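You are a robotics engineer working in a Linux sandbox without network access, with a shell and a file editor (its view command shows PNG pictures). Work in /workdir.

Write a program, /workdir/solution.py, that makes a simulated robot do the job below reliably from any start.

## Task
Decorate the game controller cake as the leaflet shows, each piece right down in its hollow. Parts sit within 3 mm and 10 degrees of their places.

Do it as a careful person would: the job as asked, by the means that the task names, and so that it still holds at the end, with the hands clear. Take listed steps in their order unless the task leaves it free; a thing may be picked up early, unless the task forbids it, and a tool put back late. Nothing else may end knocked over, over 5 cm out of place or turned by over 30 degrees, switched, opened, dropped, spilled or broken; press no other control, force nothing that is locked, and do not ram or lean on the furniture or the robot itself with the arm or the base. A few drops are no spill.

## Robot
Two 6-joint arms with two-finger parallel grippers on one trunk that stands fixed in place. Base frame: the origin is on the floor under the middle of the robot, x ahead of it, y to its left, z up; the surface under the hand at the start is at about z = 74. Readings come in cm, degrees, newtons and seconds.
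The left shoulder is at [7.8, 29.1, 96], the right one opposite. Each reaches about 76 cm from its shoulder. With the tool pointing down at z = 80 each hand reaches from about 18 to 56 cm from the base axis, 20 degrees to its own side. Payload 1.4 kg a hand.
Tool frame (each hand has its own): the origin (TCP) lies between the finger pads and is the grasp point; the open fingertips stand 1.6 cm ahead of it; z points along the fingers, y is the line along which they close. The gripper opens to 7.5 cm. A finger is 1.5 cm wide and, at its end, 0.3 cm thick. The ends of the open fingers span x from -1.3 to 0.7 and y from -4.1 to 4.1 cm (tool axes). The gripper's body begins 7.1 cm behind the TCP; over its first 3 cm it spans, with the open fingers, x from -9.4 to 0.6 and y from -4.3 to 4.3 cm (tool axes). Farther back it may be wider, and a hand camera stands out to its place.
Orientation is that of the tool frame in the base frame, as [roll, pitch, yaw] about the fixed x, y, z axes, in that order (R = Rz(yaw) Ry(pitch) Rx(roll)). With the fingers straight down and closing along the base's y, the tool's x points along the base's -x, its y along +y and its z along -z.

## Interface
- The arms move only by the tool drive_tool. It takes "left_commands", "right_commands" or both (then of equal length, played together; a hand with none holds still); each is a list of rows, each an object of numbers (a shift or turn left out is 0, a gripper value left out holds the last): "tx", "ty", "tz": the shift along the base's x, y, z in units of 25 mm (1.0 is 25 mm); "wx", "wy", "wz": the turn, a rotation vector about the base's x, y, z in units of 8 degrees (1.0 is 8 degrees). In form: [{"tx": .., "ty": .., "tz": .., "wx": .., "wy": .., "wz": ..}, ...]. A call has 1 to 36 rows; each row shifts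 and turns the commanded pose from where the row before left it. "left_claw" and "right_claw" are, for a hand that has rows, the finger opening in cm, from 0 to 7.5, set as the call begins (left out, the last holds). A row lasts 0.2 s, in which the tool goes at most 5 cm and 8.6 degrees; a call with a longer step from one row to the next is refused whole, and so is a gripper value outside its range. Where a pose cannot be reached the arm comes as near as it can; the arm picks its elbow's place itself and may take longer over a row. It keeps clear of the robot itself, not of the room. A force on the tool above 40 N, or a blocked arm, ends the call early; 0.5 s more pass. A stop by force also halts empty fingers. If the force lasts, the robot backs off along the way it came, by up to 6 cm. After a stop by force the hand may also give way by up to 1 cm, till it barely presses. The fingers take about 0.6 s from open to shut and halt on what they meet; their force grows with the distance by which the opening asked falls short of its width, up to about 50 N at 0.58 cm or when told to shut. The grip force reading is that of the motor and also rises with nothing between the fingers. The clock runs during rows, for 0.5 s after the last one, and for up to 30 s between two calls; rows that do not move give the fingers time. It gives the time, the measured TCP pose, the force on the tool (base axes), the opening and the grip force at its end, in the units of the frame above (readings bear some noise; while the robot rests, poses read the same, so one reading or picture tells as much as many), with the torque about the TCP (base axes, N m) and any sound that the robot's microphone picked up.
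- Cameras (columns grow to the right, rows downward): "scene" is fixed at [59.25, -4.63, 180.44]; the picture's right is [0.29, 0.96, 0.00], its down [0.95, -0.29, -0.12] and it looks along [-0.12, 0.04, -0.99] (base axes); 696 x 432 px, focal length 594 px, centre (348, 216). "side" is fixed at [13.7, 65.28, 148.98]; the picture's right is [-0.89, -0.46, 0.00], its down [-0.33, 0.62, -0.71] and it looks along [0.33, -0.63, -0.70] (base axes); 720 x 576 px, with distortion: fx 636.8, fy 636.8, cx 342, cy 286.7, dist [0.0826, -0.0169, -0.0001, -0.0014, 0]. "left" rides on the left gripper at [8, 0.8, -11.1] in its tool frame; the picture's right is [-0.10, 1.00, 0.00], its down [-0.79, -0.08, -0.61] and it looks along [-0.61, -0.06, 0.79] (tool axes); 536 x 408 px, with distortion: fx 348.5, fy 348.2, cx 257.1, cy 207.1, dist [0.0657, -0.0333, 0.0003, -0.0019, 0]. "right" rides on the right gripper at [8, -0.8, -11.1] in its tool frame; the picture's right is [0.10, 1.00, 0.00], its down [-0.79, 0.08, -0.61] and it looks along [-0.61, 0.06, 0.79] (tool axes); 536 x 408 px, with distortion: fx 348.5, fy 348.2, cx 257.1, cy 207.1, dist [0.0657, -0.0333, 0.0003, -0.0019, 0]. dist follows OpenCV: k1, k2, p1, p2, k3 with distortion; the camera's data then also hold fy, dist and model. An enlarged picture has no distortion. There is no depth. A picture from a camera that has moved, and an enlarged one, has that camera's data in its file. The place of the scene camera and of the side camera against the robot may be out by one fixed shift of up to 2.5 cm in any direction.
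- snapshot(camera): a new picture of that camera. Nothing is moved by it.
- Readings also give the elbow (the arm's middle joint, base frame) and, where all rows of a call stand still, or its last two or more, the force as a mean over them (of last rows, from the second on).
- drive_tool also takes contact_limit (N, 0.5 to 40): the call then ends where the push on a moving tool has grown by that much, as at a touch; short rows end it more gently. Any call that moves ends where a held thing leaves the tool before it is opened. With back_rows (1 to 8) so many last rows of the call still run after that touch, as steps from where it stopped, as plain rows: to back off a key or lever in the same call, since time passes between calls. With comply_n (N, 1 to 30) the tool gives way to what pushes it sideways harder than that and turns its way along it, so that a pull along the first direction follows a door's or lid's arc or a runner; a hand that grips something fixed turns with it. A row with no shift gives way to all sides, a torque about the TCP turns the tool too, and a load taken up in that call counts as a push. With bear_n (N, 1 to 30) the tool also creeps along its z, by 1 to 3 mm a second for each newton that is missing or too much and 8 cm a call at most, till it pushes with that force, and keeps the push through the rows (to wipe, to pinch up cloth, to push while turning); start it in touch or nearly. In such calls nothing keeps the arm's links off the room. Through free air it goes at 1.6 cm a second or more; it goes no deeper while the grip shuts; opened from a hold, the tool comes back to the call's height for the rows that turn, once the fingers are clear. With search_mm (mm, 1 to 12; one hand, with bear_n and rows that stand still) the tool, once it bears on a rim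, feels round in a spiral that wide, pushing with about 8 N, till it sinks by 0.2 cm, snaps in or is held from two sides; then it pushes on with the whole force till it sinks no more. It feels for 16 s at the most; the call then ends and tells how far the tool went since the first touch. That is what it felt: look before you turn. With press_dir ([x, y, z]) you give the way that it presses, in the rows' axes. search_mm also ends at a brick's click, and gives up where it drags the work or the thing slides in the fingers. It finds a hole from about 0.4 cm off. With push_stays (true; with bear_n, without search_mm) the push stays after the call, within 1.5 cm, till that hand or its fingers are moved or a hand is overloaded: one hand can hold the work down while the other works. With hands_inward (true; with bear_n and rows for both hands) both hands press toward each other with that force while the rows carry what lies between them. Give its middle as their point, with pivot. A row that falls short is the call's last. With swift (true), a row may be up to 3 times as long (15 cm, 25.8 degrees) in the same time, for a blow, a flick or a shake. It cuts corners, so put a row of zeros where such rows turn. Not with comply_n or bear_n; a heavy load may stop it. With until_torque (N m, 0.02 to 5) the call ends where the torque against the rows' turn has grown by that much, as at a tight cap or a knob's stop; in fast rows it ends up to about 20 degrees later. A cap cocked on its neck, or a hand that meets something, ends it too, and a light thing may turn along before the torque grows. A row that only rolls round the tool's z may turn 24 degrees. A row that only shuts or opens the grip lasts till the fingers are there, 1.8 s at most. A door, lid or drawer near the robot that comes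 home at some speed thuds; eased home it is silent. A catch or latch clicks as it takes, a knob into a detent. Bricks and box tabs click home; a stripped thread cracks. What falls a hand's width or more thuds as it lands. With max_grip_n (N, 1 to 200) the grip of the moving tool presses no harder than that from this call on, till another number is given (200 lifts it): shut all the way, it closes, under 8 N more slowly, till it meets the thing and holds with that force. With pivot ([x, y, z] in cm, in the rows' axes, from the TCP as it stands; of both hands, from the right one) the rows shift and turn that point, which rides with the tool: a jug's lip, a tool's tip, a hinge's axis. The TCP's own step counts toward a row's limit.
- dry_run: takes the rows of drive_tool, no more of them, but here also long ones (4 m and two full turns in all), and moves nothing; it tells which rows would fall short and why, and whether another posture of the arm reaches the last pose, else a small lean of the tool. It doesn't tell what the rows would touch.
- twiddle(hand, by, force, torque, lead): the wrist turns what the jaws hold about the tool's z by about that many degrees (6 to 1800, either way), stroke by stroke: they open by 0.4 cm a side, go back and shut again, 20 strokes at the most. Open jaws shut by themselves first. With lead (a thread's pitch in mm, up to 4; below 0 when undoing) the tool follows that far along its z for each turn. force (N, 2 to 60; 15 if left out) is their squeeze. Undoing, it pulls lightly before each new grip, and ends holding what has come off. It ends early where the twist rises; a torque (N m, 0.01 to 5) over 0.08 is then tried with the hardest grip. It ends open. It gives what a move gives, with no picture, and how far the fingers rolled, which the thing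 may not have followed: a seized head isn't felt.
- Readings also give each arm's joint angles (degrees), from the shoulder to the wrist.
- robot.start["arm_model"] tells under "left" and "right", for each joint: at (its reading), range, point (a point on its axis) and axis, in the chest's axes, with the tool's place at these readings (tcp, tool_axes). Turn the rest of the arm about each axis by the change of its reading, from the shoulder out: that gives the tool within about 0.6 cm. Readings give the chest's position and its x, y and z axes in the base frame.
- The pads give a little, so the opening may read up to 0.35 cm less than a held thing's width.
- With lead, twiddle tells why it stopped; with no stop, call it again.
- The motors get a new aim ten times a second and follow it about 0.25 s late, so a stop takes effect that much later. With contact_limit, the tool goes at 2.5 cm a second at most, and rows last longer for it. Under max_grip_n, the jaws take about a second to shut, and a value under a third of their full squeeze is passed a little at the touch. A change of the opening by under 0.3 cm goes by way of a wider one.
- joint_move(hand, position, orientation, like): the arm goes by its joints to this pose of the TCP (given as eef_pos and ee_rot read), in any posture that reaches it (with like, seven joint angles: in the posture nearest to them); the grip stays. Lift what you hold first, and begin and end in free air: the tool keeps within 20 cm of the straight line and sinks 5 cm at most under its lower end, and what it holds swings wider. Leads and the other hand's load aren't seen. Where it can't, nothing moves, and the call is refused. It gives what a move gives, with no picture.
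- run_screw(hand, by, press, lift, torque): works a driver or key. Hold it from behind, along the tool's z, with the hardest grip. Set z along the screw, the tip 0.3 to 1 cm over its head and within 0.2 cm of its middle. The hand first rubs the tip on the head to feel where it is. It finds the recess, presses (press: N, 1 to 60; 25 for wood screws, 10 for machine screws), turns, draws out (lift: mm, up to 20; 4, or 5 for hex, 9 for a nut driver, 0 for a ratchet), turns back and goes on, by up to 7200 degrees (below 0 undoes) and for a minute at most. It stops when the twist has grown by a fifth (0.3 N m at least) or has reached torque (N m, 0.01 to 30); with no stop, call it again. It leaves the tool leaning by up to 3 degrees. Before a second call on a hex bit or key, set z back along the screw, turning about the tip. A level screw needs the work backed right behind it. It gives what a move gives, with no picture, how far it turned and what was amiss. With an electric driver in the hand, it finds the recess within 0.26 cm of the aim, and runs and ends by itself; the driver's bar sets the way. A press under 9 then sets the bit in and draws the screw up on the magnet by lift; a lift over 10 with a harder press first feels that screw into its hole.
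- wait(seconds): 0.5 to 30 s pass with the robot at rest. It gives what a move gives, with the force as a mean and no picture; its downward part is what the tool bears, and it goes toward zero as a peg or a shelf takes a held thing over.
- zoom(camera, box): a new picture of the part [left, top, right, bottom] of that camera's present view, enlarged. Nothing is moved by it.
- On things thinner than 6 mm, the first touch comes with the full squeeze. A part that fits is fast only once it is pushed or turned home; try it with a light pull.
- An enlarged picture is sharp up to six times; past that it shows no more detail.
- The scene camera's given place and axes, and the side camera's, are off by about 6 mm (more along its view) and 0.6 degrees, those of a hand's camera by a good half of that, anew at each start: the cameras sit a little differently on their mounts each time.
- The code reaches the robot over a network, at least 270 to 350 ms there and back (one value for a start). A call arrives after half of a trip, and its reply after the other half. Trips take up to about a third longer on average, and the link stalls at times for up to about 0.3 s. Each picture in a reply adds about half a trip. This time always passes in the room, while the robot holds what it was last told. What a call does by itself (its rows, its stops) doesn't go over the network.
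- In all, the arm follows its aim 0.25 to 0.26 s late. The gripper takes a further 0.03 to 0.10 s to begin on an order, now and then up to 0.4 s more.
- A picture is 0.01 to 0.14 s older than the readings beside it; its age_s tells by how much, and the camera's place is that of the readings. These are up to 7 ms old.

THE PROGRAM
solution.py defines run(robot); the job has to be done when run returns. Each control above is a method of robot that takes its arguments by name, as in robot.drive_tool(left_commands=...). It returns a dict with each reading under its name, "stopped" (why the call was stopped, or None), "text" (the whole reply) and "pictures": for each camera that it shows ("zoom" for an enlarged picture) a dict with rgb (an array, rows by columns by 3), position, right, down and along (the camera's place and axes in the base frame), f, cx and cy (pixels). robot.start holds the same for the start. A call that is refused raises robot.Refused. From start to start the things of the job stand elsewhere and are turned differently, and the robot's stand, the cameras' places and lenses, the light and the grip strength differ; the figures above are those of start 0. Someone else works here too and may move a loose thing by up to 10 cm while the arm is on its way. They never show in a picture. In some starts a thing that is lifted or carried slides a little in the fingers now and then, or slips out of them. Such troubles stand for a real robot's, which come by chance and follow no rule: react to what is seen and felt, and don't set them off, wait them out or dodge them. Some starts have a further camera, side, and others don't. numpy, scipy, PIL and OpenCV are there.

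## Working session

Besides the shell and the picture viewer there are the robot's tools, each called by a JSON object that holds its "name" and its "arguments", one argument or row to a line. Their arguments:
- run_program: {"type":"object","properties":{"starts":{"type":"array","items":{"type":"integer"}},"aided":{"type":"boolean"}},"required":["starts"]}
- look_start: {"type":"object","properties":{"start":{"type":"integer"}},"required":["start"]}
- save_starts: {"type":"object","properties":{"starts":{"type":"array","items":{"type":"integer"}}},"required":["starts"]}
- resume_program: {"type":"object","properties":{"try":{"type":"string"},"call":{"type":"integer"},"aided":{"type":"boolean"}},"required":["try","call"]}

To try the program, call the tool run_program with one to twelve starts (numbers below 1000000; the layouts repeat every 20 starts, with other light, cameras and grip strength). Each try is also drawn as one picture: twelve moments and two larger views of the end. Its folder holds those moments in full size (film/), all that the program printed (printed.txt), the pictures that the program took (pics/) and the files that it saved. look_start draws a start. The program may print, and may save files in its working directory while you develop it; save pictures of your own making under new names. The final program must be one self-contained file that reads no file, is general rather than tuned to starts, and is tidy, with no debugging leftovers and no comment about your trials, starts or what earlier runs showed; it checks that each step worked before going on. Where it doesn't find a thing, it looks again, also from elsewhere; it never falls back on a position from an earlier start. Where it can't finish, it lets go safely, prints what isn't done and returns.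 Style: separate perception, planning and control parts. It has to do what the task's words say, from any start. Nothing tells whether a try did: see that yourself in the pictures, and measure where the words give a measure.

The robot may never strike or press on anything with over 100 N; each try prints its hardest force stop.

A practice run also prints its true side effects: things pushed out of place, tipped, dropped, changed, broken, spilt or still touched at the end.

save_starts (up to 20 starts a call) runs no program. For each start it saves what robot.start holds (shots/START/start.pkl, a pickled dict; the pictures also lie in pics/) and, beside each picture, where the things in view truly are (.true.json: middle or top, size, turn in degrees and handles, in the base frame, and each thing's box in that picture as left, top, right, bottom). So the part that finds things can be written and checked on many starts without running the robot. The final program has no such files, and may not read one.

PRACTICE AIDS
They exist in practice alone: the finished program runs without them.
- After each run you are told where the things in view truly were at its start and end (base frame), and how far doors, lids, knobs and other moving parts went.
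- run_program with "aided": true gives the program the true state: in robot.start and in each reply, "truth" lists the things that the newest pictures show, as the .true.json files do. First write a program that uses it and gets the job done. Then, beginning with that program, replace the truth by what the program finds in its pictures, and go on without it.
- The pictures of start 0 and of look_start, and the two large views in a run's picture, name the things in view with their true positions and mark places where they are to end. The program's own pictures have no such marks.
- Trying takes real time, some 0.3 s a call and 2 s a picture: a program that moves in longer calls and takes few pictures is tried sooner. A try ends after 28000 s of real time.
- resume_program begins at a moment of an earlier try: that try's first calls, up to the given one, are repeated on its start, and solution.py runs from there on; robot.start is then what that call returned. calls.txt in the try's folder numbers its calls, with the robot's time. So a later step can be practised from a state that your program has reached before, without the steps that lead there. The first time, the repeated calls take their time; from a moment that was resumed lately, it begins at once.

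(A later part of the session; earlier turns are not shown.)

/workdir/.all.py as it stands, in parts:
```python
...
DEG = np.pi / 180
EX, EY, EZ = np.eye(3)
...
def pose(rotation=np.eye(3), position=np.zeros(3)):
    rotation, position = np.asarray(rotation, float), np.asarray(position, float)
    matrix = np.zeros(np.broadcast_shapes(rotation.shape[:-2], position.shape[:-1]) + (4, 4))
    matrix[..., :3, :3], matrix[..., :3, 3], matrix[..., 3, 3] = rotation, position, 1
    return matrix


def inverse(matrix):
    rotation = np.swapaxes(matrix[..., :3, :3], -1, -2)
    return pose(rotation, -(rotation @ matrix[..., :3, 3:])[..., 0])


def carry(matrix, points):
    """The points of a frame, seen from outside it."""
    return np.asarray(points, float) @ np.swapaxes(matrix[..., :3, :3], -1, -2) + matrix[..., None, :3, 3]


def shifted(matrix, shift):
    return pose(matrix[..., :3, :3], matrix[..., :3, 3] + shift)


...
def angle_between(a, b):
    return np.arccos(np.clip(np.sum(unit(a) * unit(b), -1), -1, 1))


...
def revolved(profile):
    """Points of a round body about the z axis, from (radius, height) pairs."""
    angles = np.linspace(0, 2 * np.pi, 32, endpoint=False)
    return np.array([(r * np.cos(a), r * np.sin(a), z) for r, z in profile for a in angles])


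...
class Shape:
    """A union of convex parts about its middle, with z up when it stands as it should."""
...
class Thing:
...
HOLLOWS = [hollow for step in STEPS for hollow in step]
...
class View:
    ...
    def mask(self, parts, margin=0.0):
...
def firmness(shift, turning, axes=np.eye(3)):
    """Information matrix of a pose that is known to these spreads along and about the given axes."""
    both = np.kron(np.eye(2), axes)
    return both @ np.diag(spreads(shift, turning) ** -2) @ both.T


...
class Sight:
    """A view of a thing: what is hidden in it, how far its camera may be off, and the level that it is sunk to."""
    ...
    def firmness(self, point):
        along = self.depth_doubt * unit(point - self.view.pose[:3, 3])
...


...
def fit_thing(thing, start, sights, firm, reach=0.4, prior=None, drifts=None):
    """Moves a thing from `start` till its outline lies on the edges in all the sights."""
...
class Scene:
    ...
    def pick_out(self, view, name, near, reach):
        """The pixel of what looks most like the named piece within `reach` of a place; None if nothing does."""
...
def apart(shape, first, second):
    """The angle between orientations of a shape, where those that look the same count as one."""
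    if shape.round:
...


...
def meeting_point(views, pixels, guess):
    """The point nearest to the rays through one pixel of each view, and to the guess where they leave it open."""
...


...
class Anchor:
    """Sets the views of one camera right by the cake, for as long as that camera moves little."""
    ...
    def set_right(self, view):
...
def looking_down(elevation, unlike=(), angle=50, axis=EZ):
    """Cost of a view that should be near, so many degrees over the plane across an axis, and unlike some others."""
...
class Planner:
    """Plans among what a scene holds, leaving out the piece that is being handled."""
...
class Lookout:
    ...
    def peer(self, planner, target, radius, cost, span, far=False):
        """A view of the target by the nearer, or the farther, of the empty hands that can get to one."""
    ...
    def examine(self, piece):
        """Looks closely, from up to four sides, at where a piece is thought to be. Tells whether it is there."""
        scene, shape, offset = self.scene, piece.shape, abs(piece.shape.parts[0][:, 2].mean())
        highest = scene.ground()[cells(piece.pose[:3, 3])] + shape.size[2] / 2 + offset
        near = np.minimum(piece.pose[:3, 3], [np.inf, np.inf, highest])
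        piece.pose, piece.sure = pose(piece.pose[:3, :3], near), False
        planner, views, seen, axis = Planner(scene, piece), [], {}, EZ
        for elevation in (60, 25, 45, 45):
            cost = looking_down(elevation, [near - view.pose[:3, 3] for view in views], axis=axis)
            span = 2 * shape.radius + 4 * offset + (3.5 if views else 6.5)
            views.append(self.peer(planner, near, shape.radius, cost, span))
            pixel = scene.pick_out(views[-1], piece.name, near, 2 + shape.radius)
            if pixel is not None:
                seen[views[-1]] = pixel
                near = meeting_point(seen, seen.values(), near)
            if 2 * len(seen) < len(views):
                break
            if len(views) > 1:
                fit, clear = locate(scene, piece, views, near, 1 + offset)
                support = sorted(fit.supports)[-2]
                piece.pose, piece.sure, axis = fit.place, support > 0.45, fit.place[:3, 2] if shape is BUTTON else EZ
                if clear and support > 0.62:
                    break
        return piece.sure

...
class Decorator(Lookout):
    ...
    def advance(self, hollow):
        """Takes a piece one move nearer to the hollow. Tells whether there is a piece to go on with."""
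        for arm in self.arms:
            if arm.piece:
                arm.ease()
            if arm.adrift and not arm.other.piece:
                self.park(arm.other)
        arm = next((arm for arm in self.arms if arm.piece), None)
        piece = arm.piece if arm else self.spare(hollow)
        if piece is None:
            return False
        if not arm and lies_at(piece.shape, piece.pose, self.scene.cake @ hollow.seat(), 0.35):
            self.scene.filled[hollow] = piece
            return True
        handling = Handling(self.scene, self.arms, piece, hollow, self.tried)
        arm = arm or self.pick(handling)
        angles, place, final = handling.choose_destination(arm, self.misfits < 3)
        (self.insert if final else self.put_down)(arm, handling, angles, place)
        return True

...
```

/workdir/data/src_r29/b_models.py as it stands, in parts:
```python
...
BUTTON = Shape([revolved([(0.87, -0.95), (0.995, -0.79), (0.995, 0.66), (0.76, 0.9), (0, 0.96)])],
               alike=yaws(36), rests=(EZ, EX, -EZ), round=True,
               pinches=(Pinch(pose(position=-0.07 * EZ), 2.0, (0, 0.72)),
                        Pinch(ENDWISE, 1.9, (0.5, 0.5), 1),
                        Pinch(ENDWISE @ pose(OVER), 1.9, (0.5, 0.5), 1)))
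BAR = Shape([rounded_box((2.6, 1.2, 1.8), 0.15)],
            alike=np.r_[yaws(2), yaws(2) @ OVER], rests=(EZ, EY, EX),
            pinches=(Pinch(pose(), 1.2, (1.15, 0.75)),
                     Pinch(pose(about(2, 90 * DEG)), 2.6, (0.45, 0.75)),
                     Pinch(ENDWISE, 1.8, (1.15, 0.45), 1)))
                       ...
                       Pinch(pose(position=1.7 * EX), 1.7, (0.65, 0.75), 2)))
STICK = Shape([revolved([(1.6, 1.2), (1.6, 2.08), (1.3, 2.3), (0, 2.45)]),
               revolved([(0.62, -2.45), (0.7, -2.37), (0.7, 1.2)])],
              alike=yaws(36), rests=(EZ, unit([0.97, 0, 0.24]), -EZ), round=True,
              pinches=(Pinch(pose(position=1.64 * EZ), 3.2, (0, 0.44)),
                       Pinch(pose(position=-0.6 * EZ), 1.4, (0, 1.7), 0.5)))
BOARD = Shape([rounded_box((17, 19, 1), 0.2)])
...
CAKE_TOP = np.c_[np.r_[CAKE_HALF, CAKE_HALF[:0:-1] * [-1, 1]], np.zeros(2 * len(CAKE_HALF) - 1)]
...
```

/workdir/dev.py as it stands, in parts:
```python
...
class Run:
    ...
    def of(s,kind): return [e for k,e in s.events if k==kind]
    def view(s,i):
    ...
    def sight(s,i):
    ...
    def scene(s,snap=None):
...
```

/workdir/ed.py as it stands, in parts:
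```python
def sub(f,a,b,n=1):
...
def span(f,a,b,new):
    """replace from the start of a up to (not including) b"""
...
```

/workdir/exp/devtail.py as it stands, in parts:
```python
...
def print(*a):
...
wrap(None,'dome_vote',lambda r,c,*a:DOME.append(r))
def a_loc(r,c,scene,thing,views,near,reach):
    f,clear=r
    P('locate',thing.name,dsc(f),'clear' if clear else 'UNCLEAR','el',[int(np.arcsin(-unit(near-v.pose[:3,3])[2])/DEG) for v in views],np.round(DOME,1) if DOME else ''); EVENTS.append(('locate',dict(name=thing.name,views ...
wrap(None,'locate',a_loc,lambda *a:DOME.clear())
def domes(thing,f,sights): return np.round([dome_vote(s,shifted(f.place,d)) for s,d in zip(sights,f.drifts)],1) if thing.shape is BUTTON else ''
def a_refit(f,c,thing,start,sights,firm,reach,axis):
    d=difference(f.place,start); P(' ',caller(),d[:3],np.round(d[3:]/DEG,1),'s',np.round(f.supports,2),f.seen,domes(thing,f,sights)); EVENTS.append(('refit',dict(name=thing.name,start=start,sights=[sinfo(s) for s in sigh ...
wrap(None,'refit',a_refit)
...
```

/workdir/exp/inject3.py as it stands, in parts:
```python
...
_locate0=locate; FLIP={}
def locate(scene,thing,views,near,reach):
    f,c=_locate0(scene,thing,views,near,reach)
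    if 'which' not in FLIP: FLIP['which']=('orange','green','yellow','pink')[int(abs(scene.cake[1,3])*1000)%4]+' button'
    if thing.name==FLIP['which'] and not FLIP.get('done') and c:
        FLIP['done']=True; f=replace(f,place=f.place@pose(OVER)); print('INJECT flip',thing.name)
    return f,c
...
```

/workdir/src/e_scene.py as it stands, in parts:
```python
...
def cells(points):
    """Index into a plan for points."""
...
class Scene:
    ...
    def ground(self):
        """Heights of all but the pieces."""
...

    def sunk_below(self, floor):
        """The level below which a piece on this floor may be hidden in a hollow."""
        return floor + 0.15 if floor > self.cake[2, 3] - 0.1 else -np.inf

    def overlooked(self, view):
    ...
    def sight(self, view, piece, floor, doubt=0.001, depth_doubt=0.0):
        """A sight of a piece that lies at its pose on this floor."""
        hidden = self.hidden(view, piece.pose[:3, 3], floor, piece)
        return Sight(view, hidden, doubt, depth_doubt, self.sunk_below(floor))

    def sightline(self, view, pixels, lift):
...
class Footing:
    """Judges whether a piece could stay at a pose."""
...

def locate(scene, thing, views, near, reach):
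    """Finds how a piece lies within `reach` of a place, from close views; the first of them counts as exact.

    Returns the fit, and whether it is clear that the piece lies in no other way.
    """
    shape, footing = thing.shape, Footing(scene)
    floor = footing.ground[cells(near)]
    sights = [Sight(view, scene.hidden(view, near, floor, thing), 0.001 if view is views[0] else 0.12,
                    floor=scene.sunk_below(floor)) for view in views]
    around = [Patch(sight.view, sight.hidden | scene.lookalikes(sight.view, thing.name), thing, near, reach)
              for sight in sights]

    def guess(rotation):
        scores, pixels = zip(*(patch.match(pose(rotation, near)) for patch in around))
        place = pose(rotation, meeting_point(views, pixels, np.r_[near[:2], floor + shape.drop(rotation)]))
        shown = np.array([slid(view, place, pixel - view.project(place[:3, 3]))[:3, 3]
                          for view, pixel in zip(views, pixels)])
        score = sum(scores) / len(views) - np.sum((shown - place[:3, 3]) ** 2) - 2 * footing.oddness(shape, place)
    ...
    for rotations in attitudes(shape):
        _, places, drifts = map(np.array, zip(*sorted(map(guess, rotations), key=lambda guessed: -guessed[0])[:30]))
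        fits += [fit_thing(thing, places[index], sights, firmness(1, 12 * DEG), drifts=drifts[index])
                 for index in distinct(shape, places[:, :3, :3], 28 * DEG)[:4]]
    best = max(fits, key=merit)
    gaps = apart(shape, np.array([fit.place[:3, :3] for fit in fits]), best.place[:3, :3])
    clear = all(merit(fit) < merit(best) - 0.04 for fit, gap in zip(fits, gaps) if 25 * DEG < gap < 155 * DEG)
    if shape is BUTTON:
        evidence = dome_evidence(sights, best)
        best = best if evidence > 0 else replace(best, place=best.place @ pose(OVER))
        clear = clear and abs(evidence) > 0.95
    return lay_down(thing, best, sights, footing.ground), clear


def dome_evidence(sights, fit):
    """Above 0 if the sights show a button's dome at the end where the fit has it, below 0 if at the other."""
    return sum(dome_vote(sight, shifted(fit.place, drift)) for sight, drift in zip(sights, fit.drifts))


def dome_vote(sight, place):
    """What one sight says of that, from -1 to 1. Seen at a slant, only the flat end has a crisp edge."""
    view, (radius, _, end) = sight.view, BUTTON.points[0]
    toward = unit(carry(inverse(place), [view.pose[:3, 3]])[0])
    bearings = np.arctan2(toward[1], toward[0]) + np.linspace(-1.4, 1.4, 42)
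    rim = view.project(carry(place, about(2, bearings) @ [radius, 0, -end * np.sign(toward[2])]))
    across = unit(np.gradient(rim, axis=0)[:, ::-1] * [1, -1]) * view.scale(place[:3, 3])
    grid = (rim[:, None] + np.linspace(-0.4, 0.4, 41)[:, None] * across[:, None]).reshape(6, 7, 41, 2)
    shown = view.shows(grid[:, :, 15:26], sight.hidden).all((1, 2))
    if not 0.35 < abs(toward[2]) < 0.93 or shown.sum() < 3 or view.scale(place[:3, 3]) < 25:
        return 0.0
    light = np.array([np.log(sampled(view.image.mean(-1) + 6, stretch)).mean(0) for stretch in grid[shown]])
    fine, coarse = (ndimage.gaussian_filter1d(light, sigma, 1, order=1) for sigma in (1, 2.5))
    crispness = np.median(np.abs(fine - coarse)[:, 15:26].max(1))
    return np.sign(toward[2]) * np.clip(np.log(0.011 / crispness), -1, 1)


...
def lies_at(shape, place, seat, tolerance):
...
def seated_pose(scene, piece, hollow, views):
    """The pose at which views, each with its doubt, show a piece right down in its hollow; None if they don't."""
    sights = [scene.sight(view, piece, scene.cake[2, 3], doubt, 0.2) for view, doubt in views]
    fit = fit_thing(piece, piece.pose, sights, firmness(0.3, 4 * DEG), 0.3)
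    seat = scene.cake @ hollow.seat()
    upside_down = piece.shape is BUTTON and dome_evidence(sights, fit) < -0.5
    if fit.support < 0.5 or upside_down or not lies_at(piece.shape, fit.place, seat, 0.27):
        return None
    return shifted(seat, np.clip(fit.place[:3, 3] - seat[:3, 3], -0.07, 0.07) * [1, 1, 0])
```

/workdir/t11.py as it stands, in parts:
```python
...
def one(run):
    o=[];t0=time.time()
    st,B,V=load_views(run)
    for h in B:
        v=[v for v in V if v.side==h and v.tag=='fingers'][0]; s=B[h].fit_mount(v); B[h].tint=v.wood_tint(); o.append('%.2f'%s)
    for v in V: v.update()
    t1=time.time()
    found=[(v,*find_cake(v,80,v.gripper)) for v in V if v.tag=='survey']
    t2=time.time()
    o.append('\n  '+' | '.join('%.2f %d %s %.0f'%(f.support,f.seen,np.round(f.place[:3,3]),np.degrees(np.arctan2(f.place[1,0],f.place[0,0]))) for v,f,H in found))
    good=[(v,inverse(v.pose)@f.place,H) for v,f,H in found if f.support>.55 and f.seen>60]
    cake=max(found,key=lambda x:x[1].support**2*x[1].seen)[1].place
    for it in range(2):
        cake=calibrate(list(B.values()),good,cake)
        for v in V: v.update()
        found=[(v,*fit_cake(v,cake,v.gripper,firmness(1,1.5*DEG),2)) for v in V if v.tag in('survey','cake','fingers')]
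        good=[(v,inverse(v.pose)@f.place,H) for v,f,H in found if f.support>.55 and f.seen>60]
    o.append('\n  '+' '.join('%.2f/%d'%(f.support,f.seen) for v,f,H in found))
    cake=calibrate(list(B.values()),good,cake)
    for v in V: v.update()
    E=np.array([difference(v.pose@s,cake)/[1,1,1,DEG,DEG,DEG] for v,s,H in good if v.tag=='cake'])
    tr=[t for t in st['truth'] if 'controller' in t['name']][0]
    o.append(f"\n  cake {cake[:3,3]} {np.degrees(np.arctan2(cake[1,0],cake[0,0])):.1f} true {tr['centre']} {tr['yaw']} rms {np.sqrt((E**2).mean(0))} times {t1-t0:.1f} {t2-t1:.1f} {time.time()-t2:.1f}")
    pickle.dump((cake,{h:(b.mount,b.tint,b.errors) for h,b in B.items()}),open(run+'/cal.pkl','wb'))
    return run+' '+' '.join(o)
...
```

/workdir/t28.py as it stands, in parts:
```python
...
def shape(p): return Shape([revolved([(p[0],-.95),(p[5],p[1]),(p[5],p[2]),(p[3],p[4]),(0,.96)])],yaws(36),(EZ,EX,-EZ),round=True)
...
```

View /workdir/view/a.png

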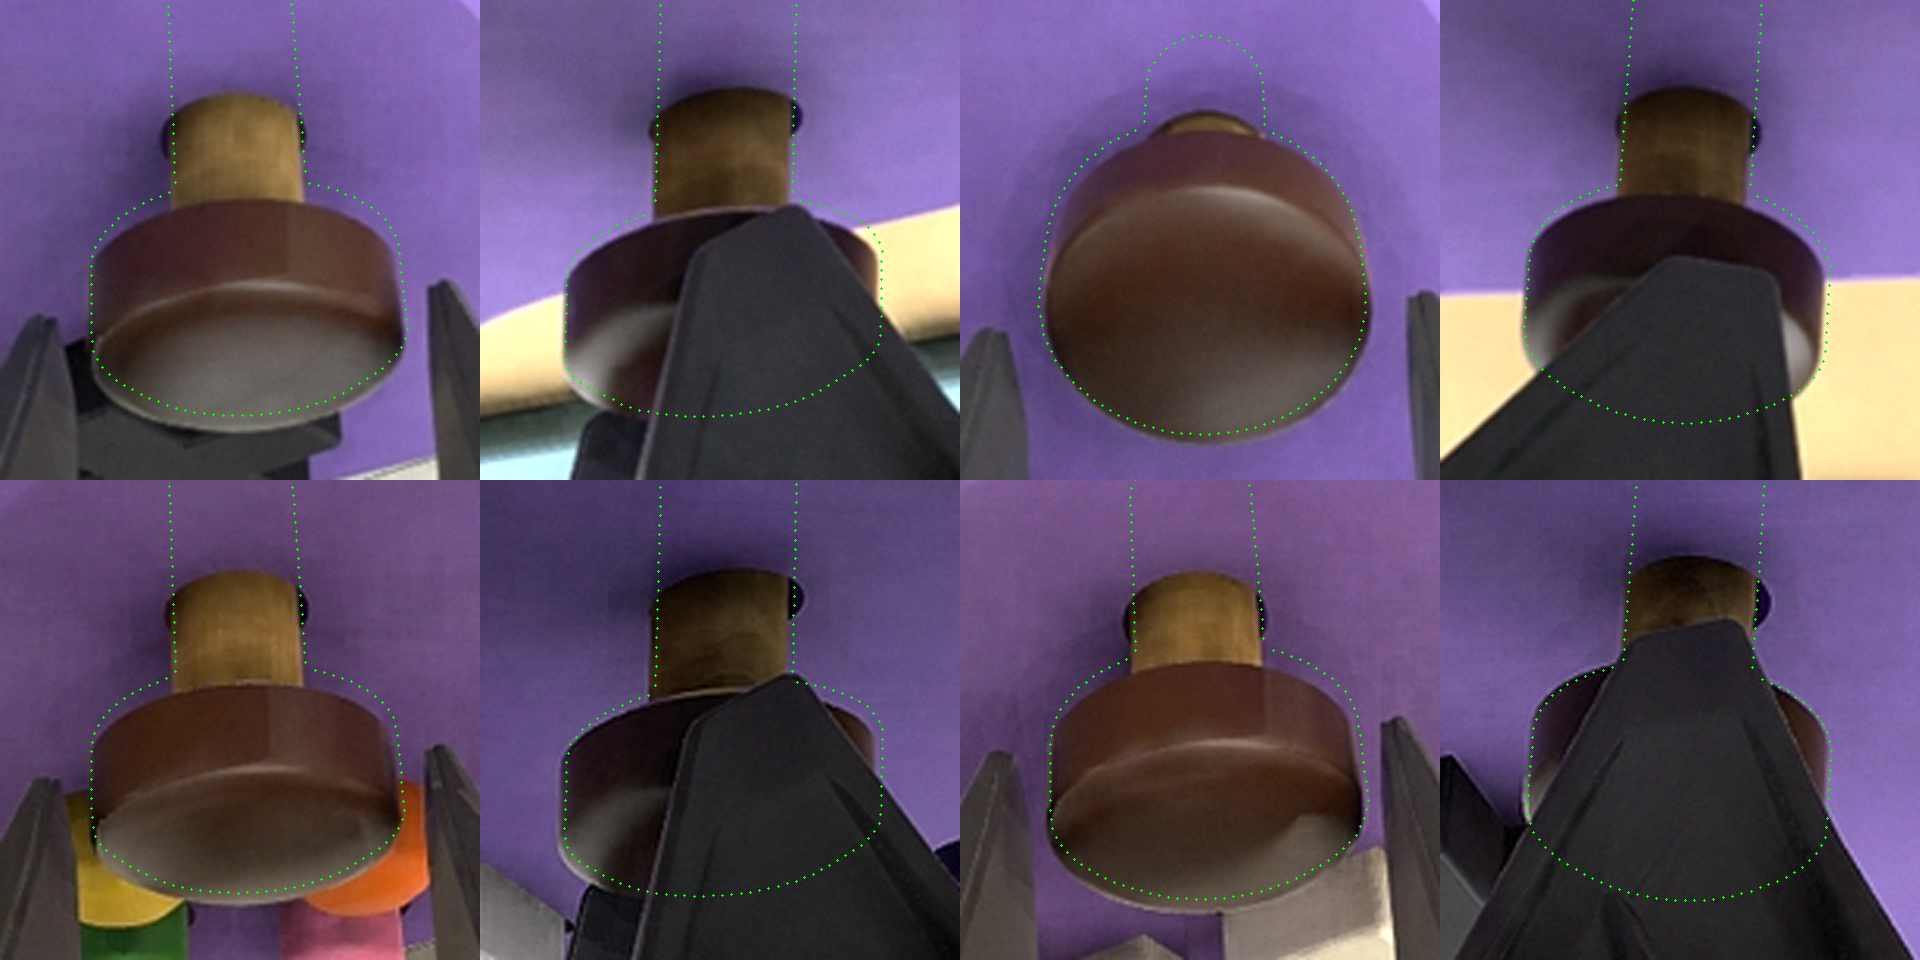

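```bash
cd /workdir && cat > t62.py <<'EOF'
from dev import *
held,seat=[],[]
for run in ['runs/029_start83','runs/029_start90','runs/029_start80','runs/028_start74','runs/028_start81','runs/029_start84']:
    R=Run(run)
    E=[e for e in R.of('refit') if e['name']=='stick']
    for e in [e for e in E if e['by']=='seated'][:2]: seat.append((e,[R.sight(s) for s in e['sights']]))
    for e in [e for e in E if e['by']=='measure'][::2][:2]+[e for e in E if e['by']=='check_hold'][:2]: held.append((e,[R.sight(s) for s in e['sights']]))
def test(cap,stem):
    sh=Shape([revolved(cap),revolved(stem)],round=True); th=Thing('stick',sh,('brown','tan'))
    F=[fit_thing(th,e['start'],S,e['firm'],.3) for e,S in seat]
    H=[fit_thing(th,e['place'],S,e['firm'],.3) for e,S in held]
    print(cap,stem,'\n   seated s %.3f z %.3f±%.3f tilt %.1f'%(np.mean([f.support for f in F]),np.mean([f.place[2,3]-e['start'][2,3] for f,(e,_) in zip(F,seat)]),np.std([f.place[2,3]-e['start'][2,3] for f,(e,_) in zip(F,seat)]),np.mean([angle_between(f.place[:3,2],EZ)/DEG for f in F])),'held s %.3f'%np.mean([f.support for f in H]),'dz %.3f'%np.mean([(inverse(e['place'])@f.place)[2,3] for f,(e,_) in zip(H,held)]),flush=True)
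st=lambda z:[(0.62,-2.45),(0.7,-2.37),(0.7,z)]
test([(1.6,1.2),(1.6,2.08),(1.3,2.3),(0,2.45)],st(1.2))
for z0,z1,r2,z2 in [(1.32,2.2,1.3,2.42),(1.35,2.25,1.4,2.45),(1.35,2.3,1.45,2.45),(1.35,2.2,1.35,2.45),(1.35,2.15,1.3,2.45),(1.3,2.2,1.35,2.45),(1.4,2.2,1.35,2.45)]:
    test([(1.6,z0),(1.6,z1),(r2,z2)],st(z0))
test([(1.52,1.3),(1.6,1.4),(1.6,2.2),(1.35,2.45)],st(1.3))
test([(1.6,1.35),(1.6,2.2),(1.35,2.45)],[(0.55,-2.45),(0.7,-2.3),(0.7,1.35)])
test([(1.6,1.35),(1.6,2.2),(1.35,2.45)],[(0.5,-2.45),(0.7,-2.2),(0.7,1.35)])
EOF
time python t62.py
```

```text
[(1.6, 1.2), (1.6, 2.08), (1.3, 2.3), (0, 2.45)] [(0.62, -2.45), (0.7, -2.37), (0.7, 1.2)] 
   seated s 0.864 z 0.139±0.019 tilt 0.4 held s 0.859 dz 0.000
[(1.6, 1.32), (1.6, 2.2), (1.3, 2.42)] [(0.62, -2.45), (0.7, -2.37), (0.7, 1.32)] 
   seated s 0.864 z 0.020±0.019 tilt 0.4 held s 0.863 dz -0.131
[(1.6, 1.35), (1.6, 2.25), (1.4, 2.45)] [(0.62, -2.45), (0.7, -2.37), (0.7, 1.35)] 
   seated s 0.836 z -0.019±0.026 tilt 0.9 held s 0.810 dz -0.214
[(1.6, 1.35), (1.6, 2.3), (1.45, 2.45)] [(0.62, -2.45), (0.7, -2.37), (0.7, 1.35)] 
   seated s 0.814 z -0.033±0.035 tilt 1.4 held s 0.795 dz -0.243
[(1.6, 1.35), (1.6, 2.2), (1.35, 2.45)] [(0.62, -2.45), (0.7, -2.37), (0.7, 1.35)] 
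   seated s 0.841 z -0.010±0.021 tilt 0.5 held s 0.823 dz -0.183
[(1.6, 1.35), (1.6, 2.15), (1.3, 2.45)] [(0.62, -2.45), (0.7, -2.37), (0.7, 1.35)] 
   seated s 0.837 z -0.002±0.016 tilt 0.4 held s 0.831 dz -0.154
[(1.6, 1.3), (1.6, 2.2), (1.35, 2.45)] [(0.62, -2.45), (0.7, -2.37), (0.7, 1.3)] 
   seated s 0.814 z 0.030±0.030 tilt 0.9 held s 0.816 dz -0.176
[(1.6, 1.4), (1.6, 2.2), (1.35, 2.45)] [(0.62, -2.45), (0.7, -2.37), (0.7, 1.4)] 
   seated s 0.848 z -0.049±0.016 tilt 0.4 held s 0.807 dz -0.191
[(1.52, 1.3), (1.6, 1.4), (1.6, 2.2), (1.35, 2.45)] [(0.62, -2.45), (0.7, -2.37), (0.7, 1.3)] 
   seated s 0.843 z -0.032±0.021 tilt 0.5 held s 0.814 dz -0.178
[(1.6, 1.35), (1.6, 2.2), (1.35, 2.45)] [(0.55, -2.45), (0.7, -2.3), (0.7, 1.35)] 
   seated s 0.843 z -0.010±0.021 tilt 0.5 held s 0.851 dz -0.175
[(1.6, 1.35), (1.6, 2.2), (1.35, 2.45)] [(0.5, -2.45), (0.7, -2.2), (0.7, 1.35)] 
   seated s 0.843 z -0.010±0.021 tilt 0.5 held s 0.860 dz -0.170
real	0m47.592s
user	0m46.684s
sys	0m0.664s
```

```bash
cd /workdir && python - <<'EOF'
s=open('t62.py').read()
s=s[:s.index("test([(1.6,1.2)")]+'''
for cap in ([(1.6,1.34),(1.6,2.2),(1.3,2.43)],[(1.6,1.35),(1.6,2.2),(1.25,2.43)],[(1.6,1.35),(1.6,2.2),(1.4,2.38),(1.1,2.45)],[(1.6,1.35),(1.6,2.25),(1.3,2.42)]):
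    test(cap,[(0.55,-2.45),(0.7,-2.3),(0.7,cap[0][1])])
for stem in ([(0.62,-2.45),(0.7,-2.37)],[(0.5,-2.45),(0.7,-2.25)],[(0.45,-2.45),(0.7,-2.15)]):
    test([(1.6,1.35),(1.6,2.2),(1.3,2.43)],stem+[(0.7,1.35)])
'''
open('t62.py','w').write(s)
EOF
python t62.py
```

```text
[(1.6, 1.34), (1.6, 2.2), (1.3, 2.43)] [(0.55, -2.45), (0.7, -2.3), (0.7, 1.34)] 
   seated s 0.861 z 0.004±0.018 tilt 0.3 held s 0.876 dz -0.133
[(1.6, 1.35), (1.6, 2.2), (1.25, 2.43)] [(0.55, -2.45), (0.7, -2.3), (0.7, 1.35)] 
   seated s 0.863 z 0.000±0.018 tilt 0.3 held s 0.885 dz -0.112
[(1.6, 1.35), (1.6, 2.2), (1.4, 2.38), (1.1, 2.45)] [(0.55, -2.45), (0.7, -2.3), (0.7, 1.35)] 
   seated s 0.862 z -0.004±0.017 tilt 0.4 held s 0.876 dz -0.138
[(1.6, 1.35), (1.6, 2.25), (1.3, 2.42)] [(0.55, -2.45), (0.7, -2.3), (0.7, 1.35)] 
   seated s 0.868 z -0.009±0.020 tilt 0.5 held s 0.876 dz -0.143
[(1.6, 1.35), (1.6, 2.2), (1.3, 2.43)] [(0.62, -2.45), (0.7, -2.37), (0.7, 1.35)] 
   seated s 0.862 z -0.003±0.017 tilt 0.3 held s 0.853 dz -0.141
[(1.6, 1.35), (1.6, 2.2), (1.3, 2.43)] [(0.5, -2.45), (0.7, -2.25), (0.7, 1.35)] 
   seated s 0.863 z -0.003±0.017 tilt 0.3 held s 0.877 dz -0.130
[(1.6, 1.35), (1.6, 2.2), (1.3, 2.43)] [(0.45, -2.45), (0.7, -2.15), (0.7, 1.35)] 
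   seated s 0.862 z -0.003±0.017 tilt 0.4 held s 0.859 dz -0.119
```

```bash
cd /workdir && grep -c MISSED runs/02[3-9]*/log.txt runs/03*/log.txt | grep -v ':0' | tr '\n' ' '; echo; for r in 028_start78 029_start80 029_start82 029_start88 028_start76 028_start71 028_start72; do echo == $r; grep -B7 MISSED runs/$r/log.txt | cut -c1-130; done
```

```text
runs/023_start42/log.txt:2 runs/024_start43/log.txt:1 runs/024_start54/log.txt:1 runs/025_start73/log.txt:1 runs/025_start79/log.txt:1 runs/026_start67/log.txt:3 runs/026_start68/log.txt:24 runs/027_start63/log.txt:1 runs/027_start64/log.txt:1 runs/027_start68/log.txt:1 runs/028_start65/log.txt:1 runs/028_start78/log.txt:2 runs/029_start80/log.txt:1 runs/029_start87/log.txt:1 
== 028_start78
[73|194]     over seat [0.15 0.24 1.22] tilt 1.0 yaw 0.9
[73|200]     line_up [-0.09  0.02 -0.01] -> [-0.01  0.03  0.02] 6
[75|202]   measure [ 0. -0. -0.] [-0.1  0.1 -0. ] s [0.74 0.81] 135 
[75|202]     over seat [0.2  0.16 1.29] tilt 1.2 yaw 0.8
[75|209]     line_up [0.02 0.07 0.  ] -> [-0.    0.09  0.  ] 6
[75|210]   dip 1.83 sunk [-0.06 -0.02  0.08] F [-1.4, -0.3, 0.9]
[75|212]   dip -0.85 sunk [-0.1   0.07 -0.06] F [12.1, -7.7, 0.2]
[75|212]   MISSED [-0.1   0.07 -0.06]
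--
[134|384]     over seat [-0.19  0.3   1.63] tilt 0.4 yaw 28.8
[134|387]     line_up [-0.   -0.06  0.04] -> [ 0.   -0.03  0.02] 3
[136|389]   measure [-0.02 -0.02  0.02] [ 0.1 -0.1 -0. ] s [0.75 0.91] 120 [0.2 0. ]
[136|389]     over seat [-0.17  0.27  1.65] tilt 0.5 yaw 28.7
[136|396]     line_up [ 0.02 -0.04  0.01] -> [-0.08  0.05  0.05] 6
[136|397]   dip 1.00 sunk [-0.14  0.13  0.12] F [-8.9, -3.6, 0.1]
[136|399]   dip -0.89 sunk [-0.26  0.17 -0.2 ] F [2.9, 1.5, -0.6]
[136|399]   MISSED [-0.26  0.17 -0.2 ]
== 029_start80
[69|170]     over seat [-0.01 -0.18  2.61] tilt 3.0 yaw -0.5
[69|171]     line_up [ 0.75 -0.38  0.27] -> [-0.    0.02  0.01] 1
[71|173]   measure [-0.02  0.    0.  ] [-0.5 -0.  -0.1] s [0.67 0.82] 133 
[71|173]     over seat [0.1  0.2  1.23] tilt 2.2 yaw 0.5
[71|173]     line_up [-0.02 -0.02  0.  ] -> [-0.02 -0.02  0.  ] 0
[71|174]   dip 1.33 sunk [ 0.08 -0.05  0.56] F [-7.7, 5.1, -0.9]
[71|176]   dip -1.06 sunk [-0.12  0.04  0.1 ] F [-2.8, 2.6, -2.3]
[71|176]   MISSED [-0.12  0.04  0.1 ]
== 029_start82
== 029_start88
== 028_start76
== 028_start71
== 028_start72
```

```bash
cd /workdir && cp -r src data/src_r30 && cat > e_tmp.py <<'EOF'
from ed import *
sub('b','''revolved([(1.6, 1.2), (1.6, 2.08), (1.3, 2.3), (0, 2.45)]),
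               revolved([(0.62, -2.45), (0.7, -2.37), (0.7, 1.2)])],''','''revolved([(1.6, 1.35), (1.6, 2.2), (1.25, 2.43)]), revolved([(0.55, -2.45), (0.7, -2.3), (0.7, 1.35)])],''')
sub('b','pose(position=1.64 * EZ), 3.2, (0, 0.44)','pose(position=1.78 * EZ), 3.2, (0, 0.43)')
sub('b','pose(position=-0.6 * EZ), 1.4, (0, 1.7)','pose(position=-0.5 * EZ), 1.4, (0, 1.7)')
sub('e','''    def sunk_below(self, floor):
        """The level below which a piece on this floor may be hidden in a hollow."""
        return floor + 0.15 if floor > self.cake[2, 3] - 0.1 else -np.inf
''','''    def is_cake(self, floor):
        return floor > self.cake[2, 3] - 0.1
''')
sub('e','''        """A sight of a piece that lies at its pose on this floor."""
        hidden = self.hidden(view, piece.pose[:3, 3], floor, piece)
        return Sight(view, hidden, doubt, depth_doubt, self.sunk_below(floor))
''','''        """A sight of a piece that lies at its pose on this floor. On the cake, its foot may be in a hollow."""
        hidden = self.hidden(view, piece.pose[:3, 3], floor, piece)
        if piece.shape is BAR and self.is_cake(floor):
            hidden |= ~view.mask([carry(self.cake, CAKE_TOP)])  # the leaflet behind the cake is just as white
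        return Sight(view, hidden, doubt, depth_doubt, floor + 0.15 if self.is_cake(floor) else -np.inf)
''')
sub('e','''def locate(scene, thing, views, near, reach):
    """Finds how a piece lies within `reach` of a place, from close views; the first of them counts as exact.
''','''def locate(scene, thing, views, reach):
    """Finds how a piece lies within `reach` of its supposed place, from close views; the first counts as exact.
''')
sub('e','''    shape, footing = thing.shape, Footing(scene)
    floor = footing.ground[cells(near)]
    sights = [Sight(view, scene.hidden(view, near, floor, thing), 0.001 if view is views[0] else 0.12,
                    floor=scene.sunk_below(floor)) for view in views]
''','''    shape, near, footing = thing.shape, thing.pose[:3, 3], Footing(scene)
    floor = footing.ground[cells(near)]
    sights = [scene.sight(view, thing, floor, 0.001 if view is views[0] else 0.12) for view in views]
''')
sub('e','''    upside_down = piece.shape is BUTTON and dome_evidence(sights, fit) < -0.5
    if fit.support < 0.5 or upside_down or not lies_at(piece.shape, fit.place, seat, 0.27):
        return None
    return shifted(seat, np.clip(fit.place[:3, 3] - seat[:3, 3], -0.07, 0.07) * [1, 1, 0])''','''    offset = fit.place[:3, 3] - seat[:3, 3]
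    upside_down = piece.shape is BUTTON and offset[2] > 0.06  # the edge of its flat end is higher than that of its dome
    if fit.support < 0.5 or upside_down or not lies_at(piece.shape, fit.place, seat, 0.17):
        return None
    return shifted(seat, np.clip(offset, -0.07, 0.07) * [1, 1, 0])''')
sub('e','''        evidence = dome_evidence(sights, best)
''','''        evidence = sum(dome_vote(sight, shifted(best.place, drift)) for sight, drift in zip(sights, best.drifts))
''')
span('e','def dome_evidence','    view, (radius, _, end)','''def dome_vote(sight, place):
    """From 1 if a sight shows a button's dome at the end where the place has it, to -1 if at the other.

    Seen at a slant, only the flat end has a crisp edge.
    """
''')
EOF
cat ed.py; python e_tmp.py; grep -n -A8 'def dome_vote' src/e_scene.py; grep -n 'STICK = ' src/b_models.py | awk '{print length}'
```

```text
def sub(f,a,b,n=1):
    f='/workdir/src/'+[x for x in __import__('os').listdir('/workdir/src') if x.startswith(f+'_')][0]
    s=open(f).read(); assert s.count(a)==n,(f,a,s.count(a)); open(f,'w').write(s.replace(a,b))
def span(f,a,b,new):
    """replace from the start of a up to (not including) b"""
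    f='/workdir/src/'+[x for x in __import__('os').listdir('/workdir/src') if x.startswith(f+'_')][0]
    s=open(f).read(); assert s.count(a)==1,(f,a,s.count(a)); i=s.index(a); j=s.index(b,i+1) if b else len(s); open(f,'w').write(s[:i]+new+s[j:])
366:def dome_vote(sight, place):
367-    """From 1 if a sight shows a button's dome at the end where the place has it, to -1 if at the other.
368-
369-    Seen at a slant, only the flat end has a crisp edge.
370-    """
371-    view, (radius, _, end) = sight.view, BUTTON.points[0]
372-    toward = unit(carry(inverse(place), [view.pose[:3, 3]])[0])
373-    bearings = np.arctan2(toward[1], toward[0]) + np.linspace(-1.4, 1.4, 42)
374-    rim = view.project(carry(place, about(2, bearings) @ [radius, 0, -end * np.sign(toward[2])]))
122
```

```bash
cd /workdir && cat > e_tmp.py <<'EOF'
from ed import *
sub('b','''2.43)]), revolved([(0.55''','''2.43)]),
               revolved([(0.55''')
span('i','''        highest = scene.ground()[cells(piece.pose[:3, 3])]''','''                support = sorted(fit.supports)[-2]''','''        floor = scene.ground()[cells(piece.pose[:3, 3])]
        near = np.minimum(piece.pose[:3, 3], [np.inf, np.inf, floor + shape.size[2] / 2 + offset])
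        piece.pose, piece.sure = pose(piece.pose[:3, :3], near), False
        planner, on_cake, views, seen, axis = Planner(scene, piece), scene.is_cake(floor), [], {}, EZ
        for elevation in (60, 40 if on_cake else 25, 45, 45):
            cost = looking_down(elevation, [near - view.pose[:3, 3] for view in views], axis=axis)
            span = 2 * shape.radius + 4 * offset + (3.5 if views and not on_cake else 6.5)
            view = self.peer(planner, near, shape.radius, cost, span)
            views.append(Anchor(scene).set_right(view) if on_cake else view)
            pixel = scene.pick_out(view, piece.name, near, 2 + shape.radius)
            if pixel is not None:
                seen[view] = pixel
                near = meeting_point(seen, seen.values(), near)
            if 2 * len(seen) < len(views):
                break
            if len(views) > 1:
                piece.pose = pose(piece.pose[:3, :3], near)
                fit, clear = locate(scene, piece, views, 1 + offset)
''')
sub('i','self.scene.cake @ hollow.seat(), 0.35)','self.scene.cake @ hollow.seat(), 0.27)')
EOF
python e_tmp.py; grep -n 'locate(' exp/*.py t5*.py t44.py | cut -c1-170
python - <<'EOF'
s=open('/workdir/exp/devtail.py').read()
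s=s.replace("def a_loc(r,c,scene,thing,views,near,reach):\n    f,clear=r\n","def a_loc(r,c,scene,thing,views,reach):\n    f,clear=r; near=thing.pose[:3,3].copy()\n")
s=s.replace(",f.seen,domes(thing,f,sights))",",f.seen)")
s=s.replace("def domes(thing,f,sights): return np.round([dome_vote(s,shifted(f.place,d)) for s,d in zip(sights,f.drifts)],1) if thing.shape is BUTTON else ''\n","")
open('/workdir/exp/devtail.py','w').write(s)
s=open('/workdir/exp/inject3.py').read().replace('views,near,reach','views,reach'); open('/workdir/exp/inject3.py','w').write(s)
EOF
cat > t63.py <<'EOF'
from dev import *
# replay all seat checks with the present code
cv2.setNumThreads(1); rows=[]
for run in sys.argv[1:]:
    R=Run(run); snap=None
    for k,e in R.events:
        if k=='anchor': snap=e['scene']
        if k=='refit' and e['by']=='seated':
            sc=R.scene(snap); th=min((p for p in sc.pieces if p.name==e['name']),key=lambda p:np.linalg.norm(p.pose[:3,3]-e['start'][:3,3])); th.pose=e['start']
            h=min(HOLLOWS,key=lambda h:np.linalg.norm((sc.cake@h.seat())[:3,3]-e['start'][:3,3]))
            S=[]
            for s in e['sights']:
                x=R.sight(s); x.hidden=x.hidden|(~x.view.mask([carry(sc.cake,CAKE_TOP)]) if th.shape is BAR else False); S.append(x)
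            f=fit_thing(th,th.pose,S,firmness(0.3,4*DEG),0.3); seat=sc.cake@h.seat(); o=f.place[:3,3]-seat[:3,3]
            print(run[5:],e['sights'][-1]['view']['n'],e['name'].split()[-1],*np.round(o,3),round(np.linalg.norm(o),3),round(apart(th.shape,f.place[:3,:3],seat[:3,:3])/DEG,1),round(f.support,2),*np.round(f.supports,2),f.seen,flush=True)
EOF
(python t63.py runs/025* runs/027* runs/030* > /tmp/s1.txt &  python t63.py runs/028* runs/029* runs/026_start6[017] runs/026_start70 > /tmp/s2.txt; wait)
cat > t64.py <<'EOF'
import numpy as np
L=[l.split() for f in('/tmp/s1.txt','/tmp/s2.txt') for l in open(f)]
for k in('cross','bar','button','stick'):
    R=[l for l in L if l[2]==k]; a=np.array([[float(x) for x in l[3:9]] for l in R])
    print(k,len(R),'dist',np.percentile(a[:,3],[50,90,99]).round(3),'z',np.percentile(a[:,2],[1,50,95]).round(3),'ang',np.percentile(a[:,4],[50,99]).round(1),'sup',np.percentile(a[:,5],[1,5,50]).round(2))
    for l,r in zip(R,a):
        if r[3]>.145 or r[4]>5 or r[5]<.55 or k=='button' and r[2]>.035: print('   ',*l)
EOF
python t64.py
```

```text
exp/inject3.py:4:def locate(scene,thing,views,near,reach):
t56.py:11:    sc=R.scene(e['scene']); th=sc.pieces[e['index']]; V=[R.view(v) for v in e['views']]; f,c=locate(sc,th,V,e['near'],e['reach']); out+=[f.place,f.support,c,sc.
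t57.py:12:        f,c=locate(sc,th,V,e['near'],e['reach']); print(f.place[:3,3],c)
t58.py:7:        f,c=locate(sc,th,V,e['near'],e['reach']); n+=1
cross 67 dist [0.059 0.085 0.103] z [-0.042 -0.009  0.01 ] ang [0.5 1.4] sup [0.87 0.89 0.93]
bar 134 dist [0.074 0.121 0.261] z [-0.014  0.014  0.04 ] ang [0.6 2.6] sup [0.74 0.83 0.89]
    030_start10 75 bar -0.251 0.006 0.091 0.267 2.1 0.66 0.9 0.29 122
    030_start10 162 bar -0.294 0.032 0.065 0.302 0.7 0.79 0.71 0.74 50
    030_start20 73 bar 0.032 0.04 0.245 0.25 2.7 0.78 0.79 0.66 102
    029_start88 163 bar -0.113 0.088 0.04 0.149 0.3 0.87 0.82 0.77 49
    029_start88 163 bar -0.131 0.061 0.059 0.155 0.2 0.84 0.79 0.75 51
button 264 dist [0.078 0.102 0.163] z [-0.038  0.     0.034] ang [0.2 1.6] sup [0.72 0.8  0.9 ]
    030_start10 127 button -0.064 -0.033 0.096 0.12 1.7 0.95 0.9 0.91 112
    030_start10 162 button -0.071 -0.032 0.115 0.139 0.5 0.85 0.77 0.78 46
    030_start10 291 button -0.057 -0.039 0.107 0.128 0.2 0.85 0.77 0.79 46
    030_start20 138 button 0.097 0.062 0.122 0.168 2.3 0.94 0.88 0.91 115
    030_start20 162 button 0.061 0.035 0.146 0.162 0.1 0.82 0.81 0.54 30
    030_start3 110 button -0.069 0.049 0.118 0.145 1.2 0.89 0.93 0.67 103
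    030_start3 150 button -0.076 0.016 0.078 0.11 0.3 0.86 0.81 0.68 38
    030_start8 111 button -0.041 -0.016 0.11 0.118 0.6 0.91 0.85 0.87 86
    030_start8 186 button 0.01 -0.05 0.075 0.09 0.2 0.76 0.76 0.0 21
    030_start8 186 button -0.07 -0.045 0.0 0.083 0.0 0.0 0.0 0.0 0
    030_start8 190 button 0.023 -0.045 0.092 0.105 0.1 0.8 0.8 0.0 21
    030_start8 190 button 0.085 -0.117 -0.074 0.162 0.1 0.88 0.8 0.76 37
    030_start8 190 button 0.158 -0.02 -0.046 0.166 0.1 0.71 0.58 0.55 15
    030_start8 190 button -0.173 -0.175 0.088 0.261 0.1 0.83 0.0 0.83 26
    029_start88 163 button -0.093 0.017 0.048 0.106 0.1 0.88 0.7 0.84 40
    026_start61 128 button -0.046 0.021 0.063 0.081 0.5 0.94 0.91 0.89 107
stick 132 dist [0.086 0.141 0.207] z [-0.12  -0.024  0.03 ] ang [0.9 2.6] sup [0.78 0.8  0.85]
    025_start66 149 stick 0.069 -0.093 -0.11 0.16 2.5 0.85 0.82 0.81 103
    025_start75 132 stick -0.046 -0.106 -0.242 0.269 1.2 0.9 0.58 0.94 126
    027_start60 203 stick -0.102 0.111 0.013 0.151 1.5 0.81 0.81 0.73 111
    027_start62 183 stick 0.112 -0.052 -0.104 0.162 2.0 0.86 0.85 0.8 114
    027_start64 186 stick -0.042 -0.215 0.046 0.223 1.5 0.84 0.89 0.57 118
    027_start68 214 stick 0.051 -0.101 -0.107 0.156 2.5 0.81 0.82 0.73 104
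    029_start80 160 stick 0.13 -0.033 -0.105 0.17 1.2 0.86 0.85 0.8 109
    029_start87 166 stick 0.113 -0.033 -0.106 0.159 1.6 0.83 0.78 0.82 107
    029_start87 166 stick 0.109 -0.03 -0.105 0.155 1.2 0.82 0.82 0.77 115
    029_start88 161 stick -0.037 0.141 -0.037 0.15 0.6 0.82 0.79 0.8 145
```

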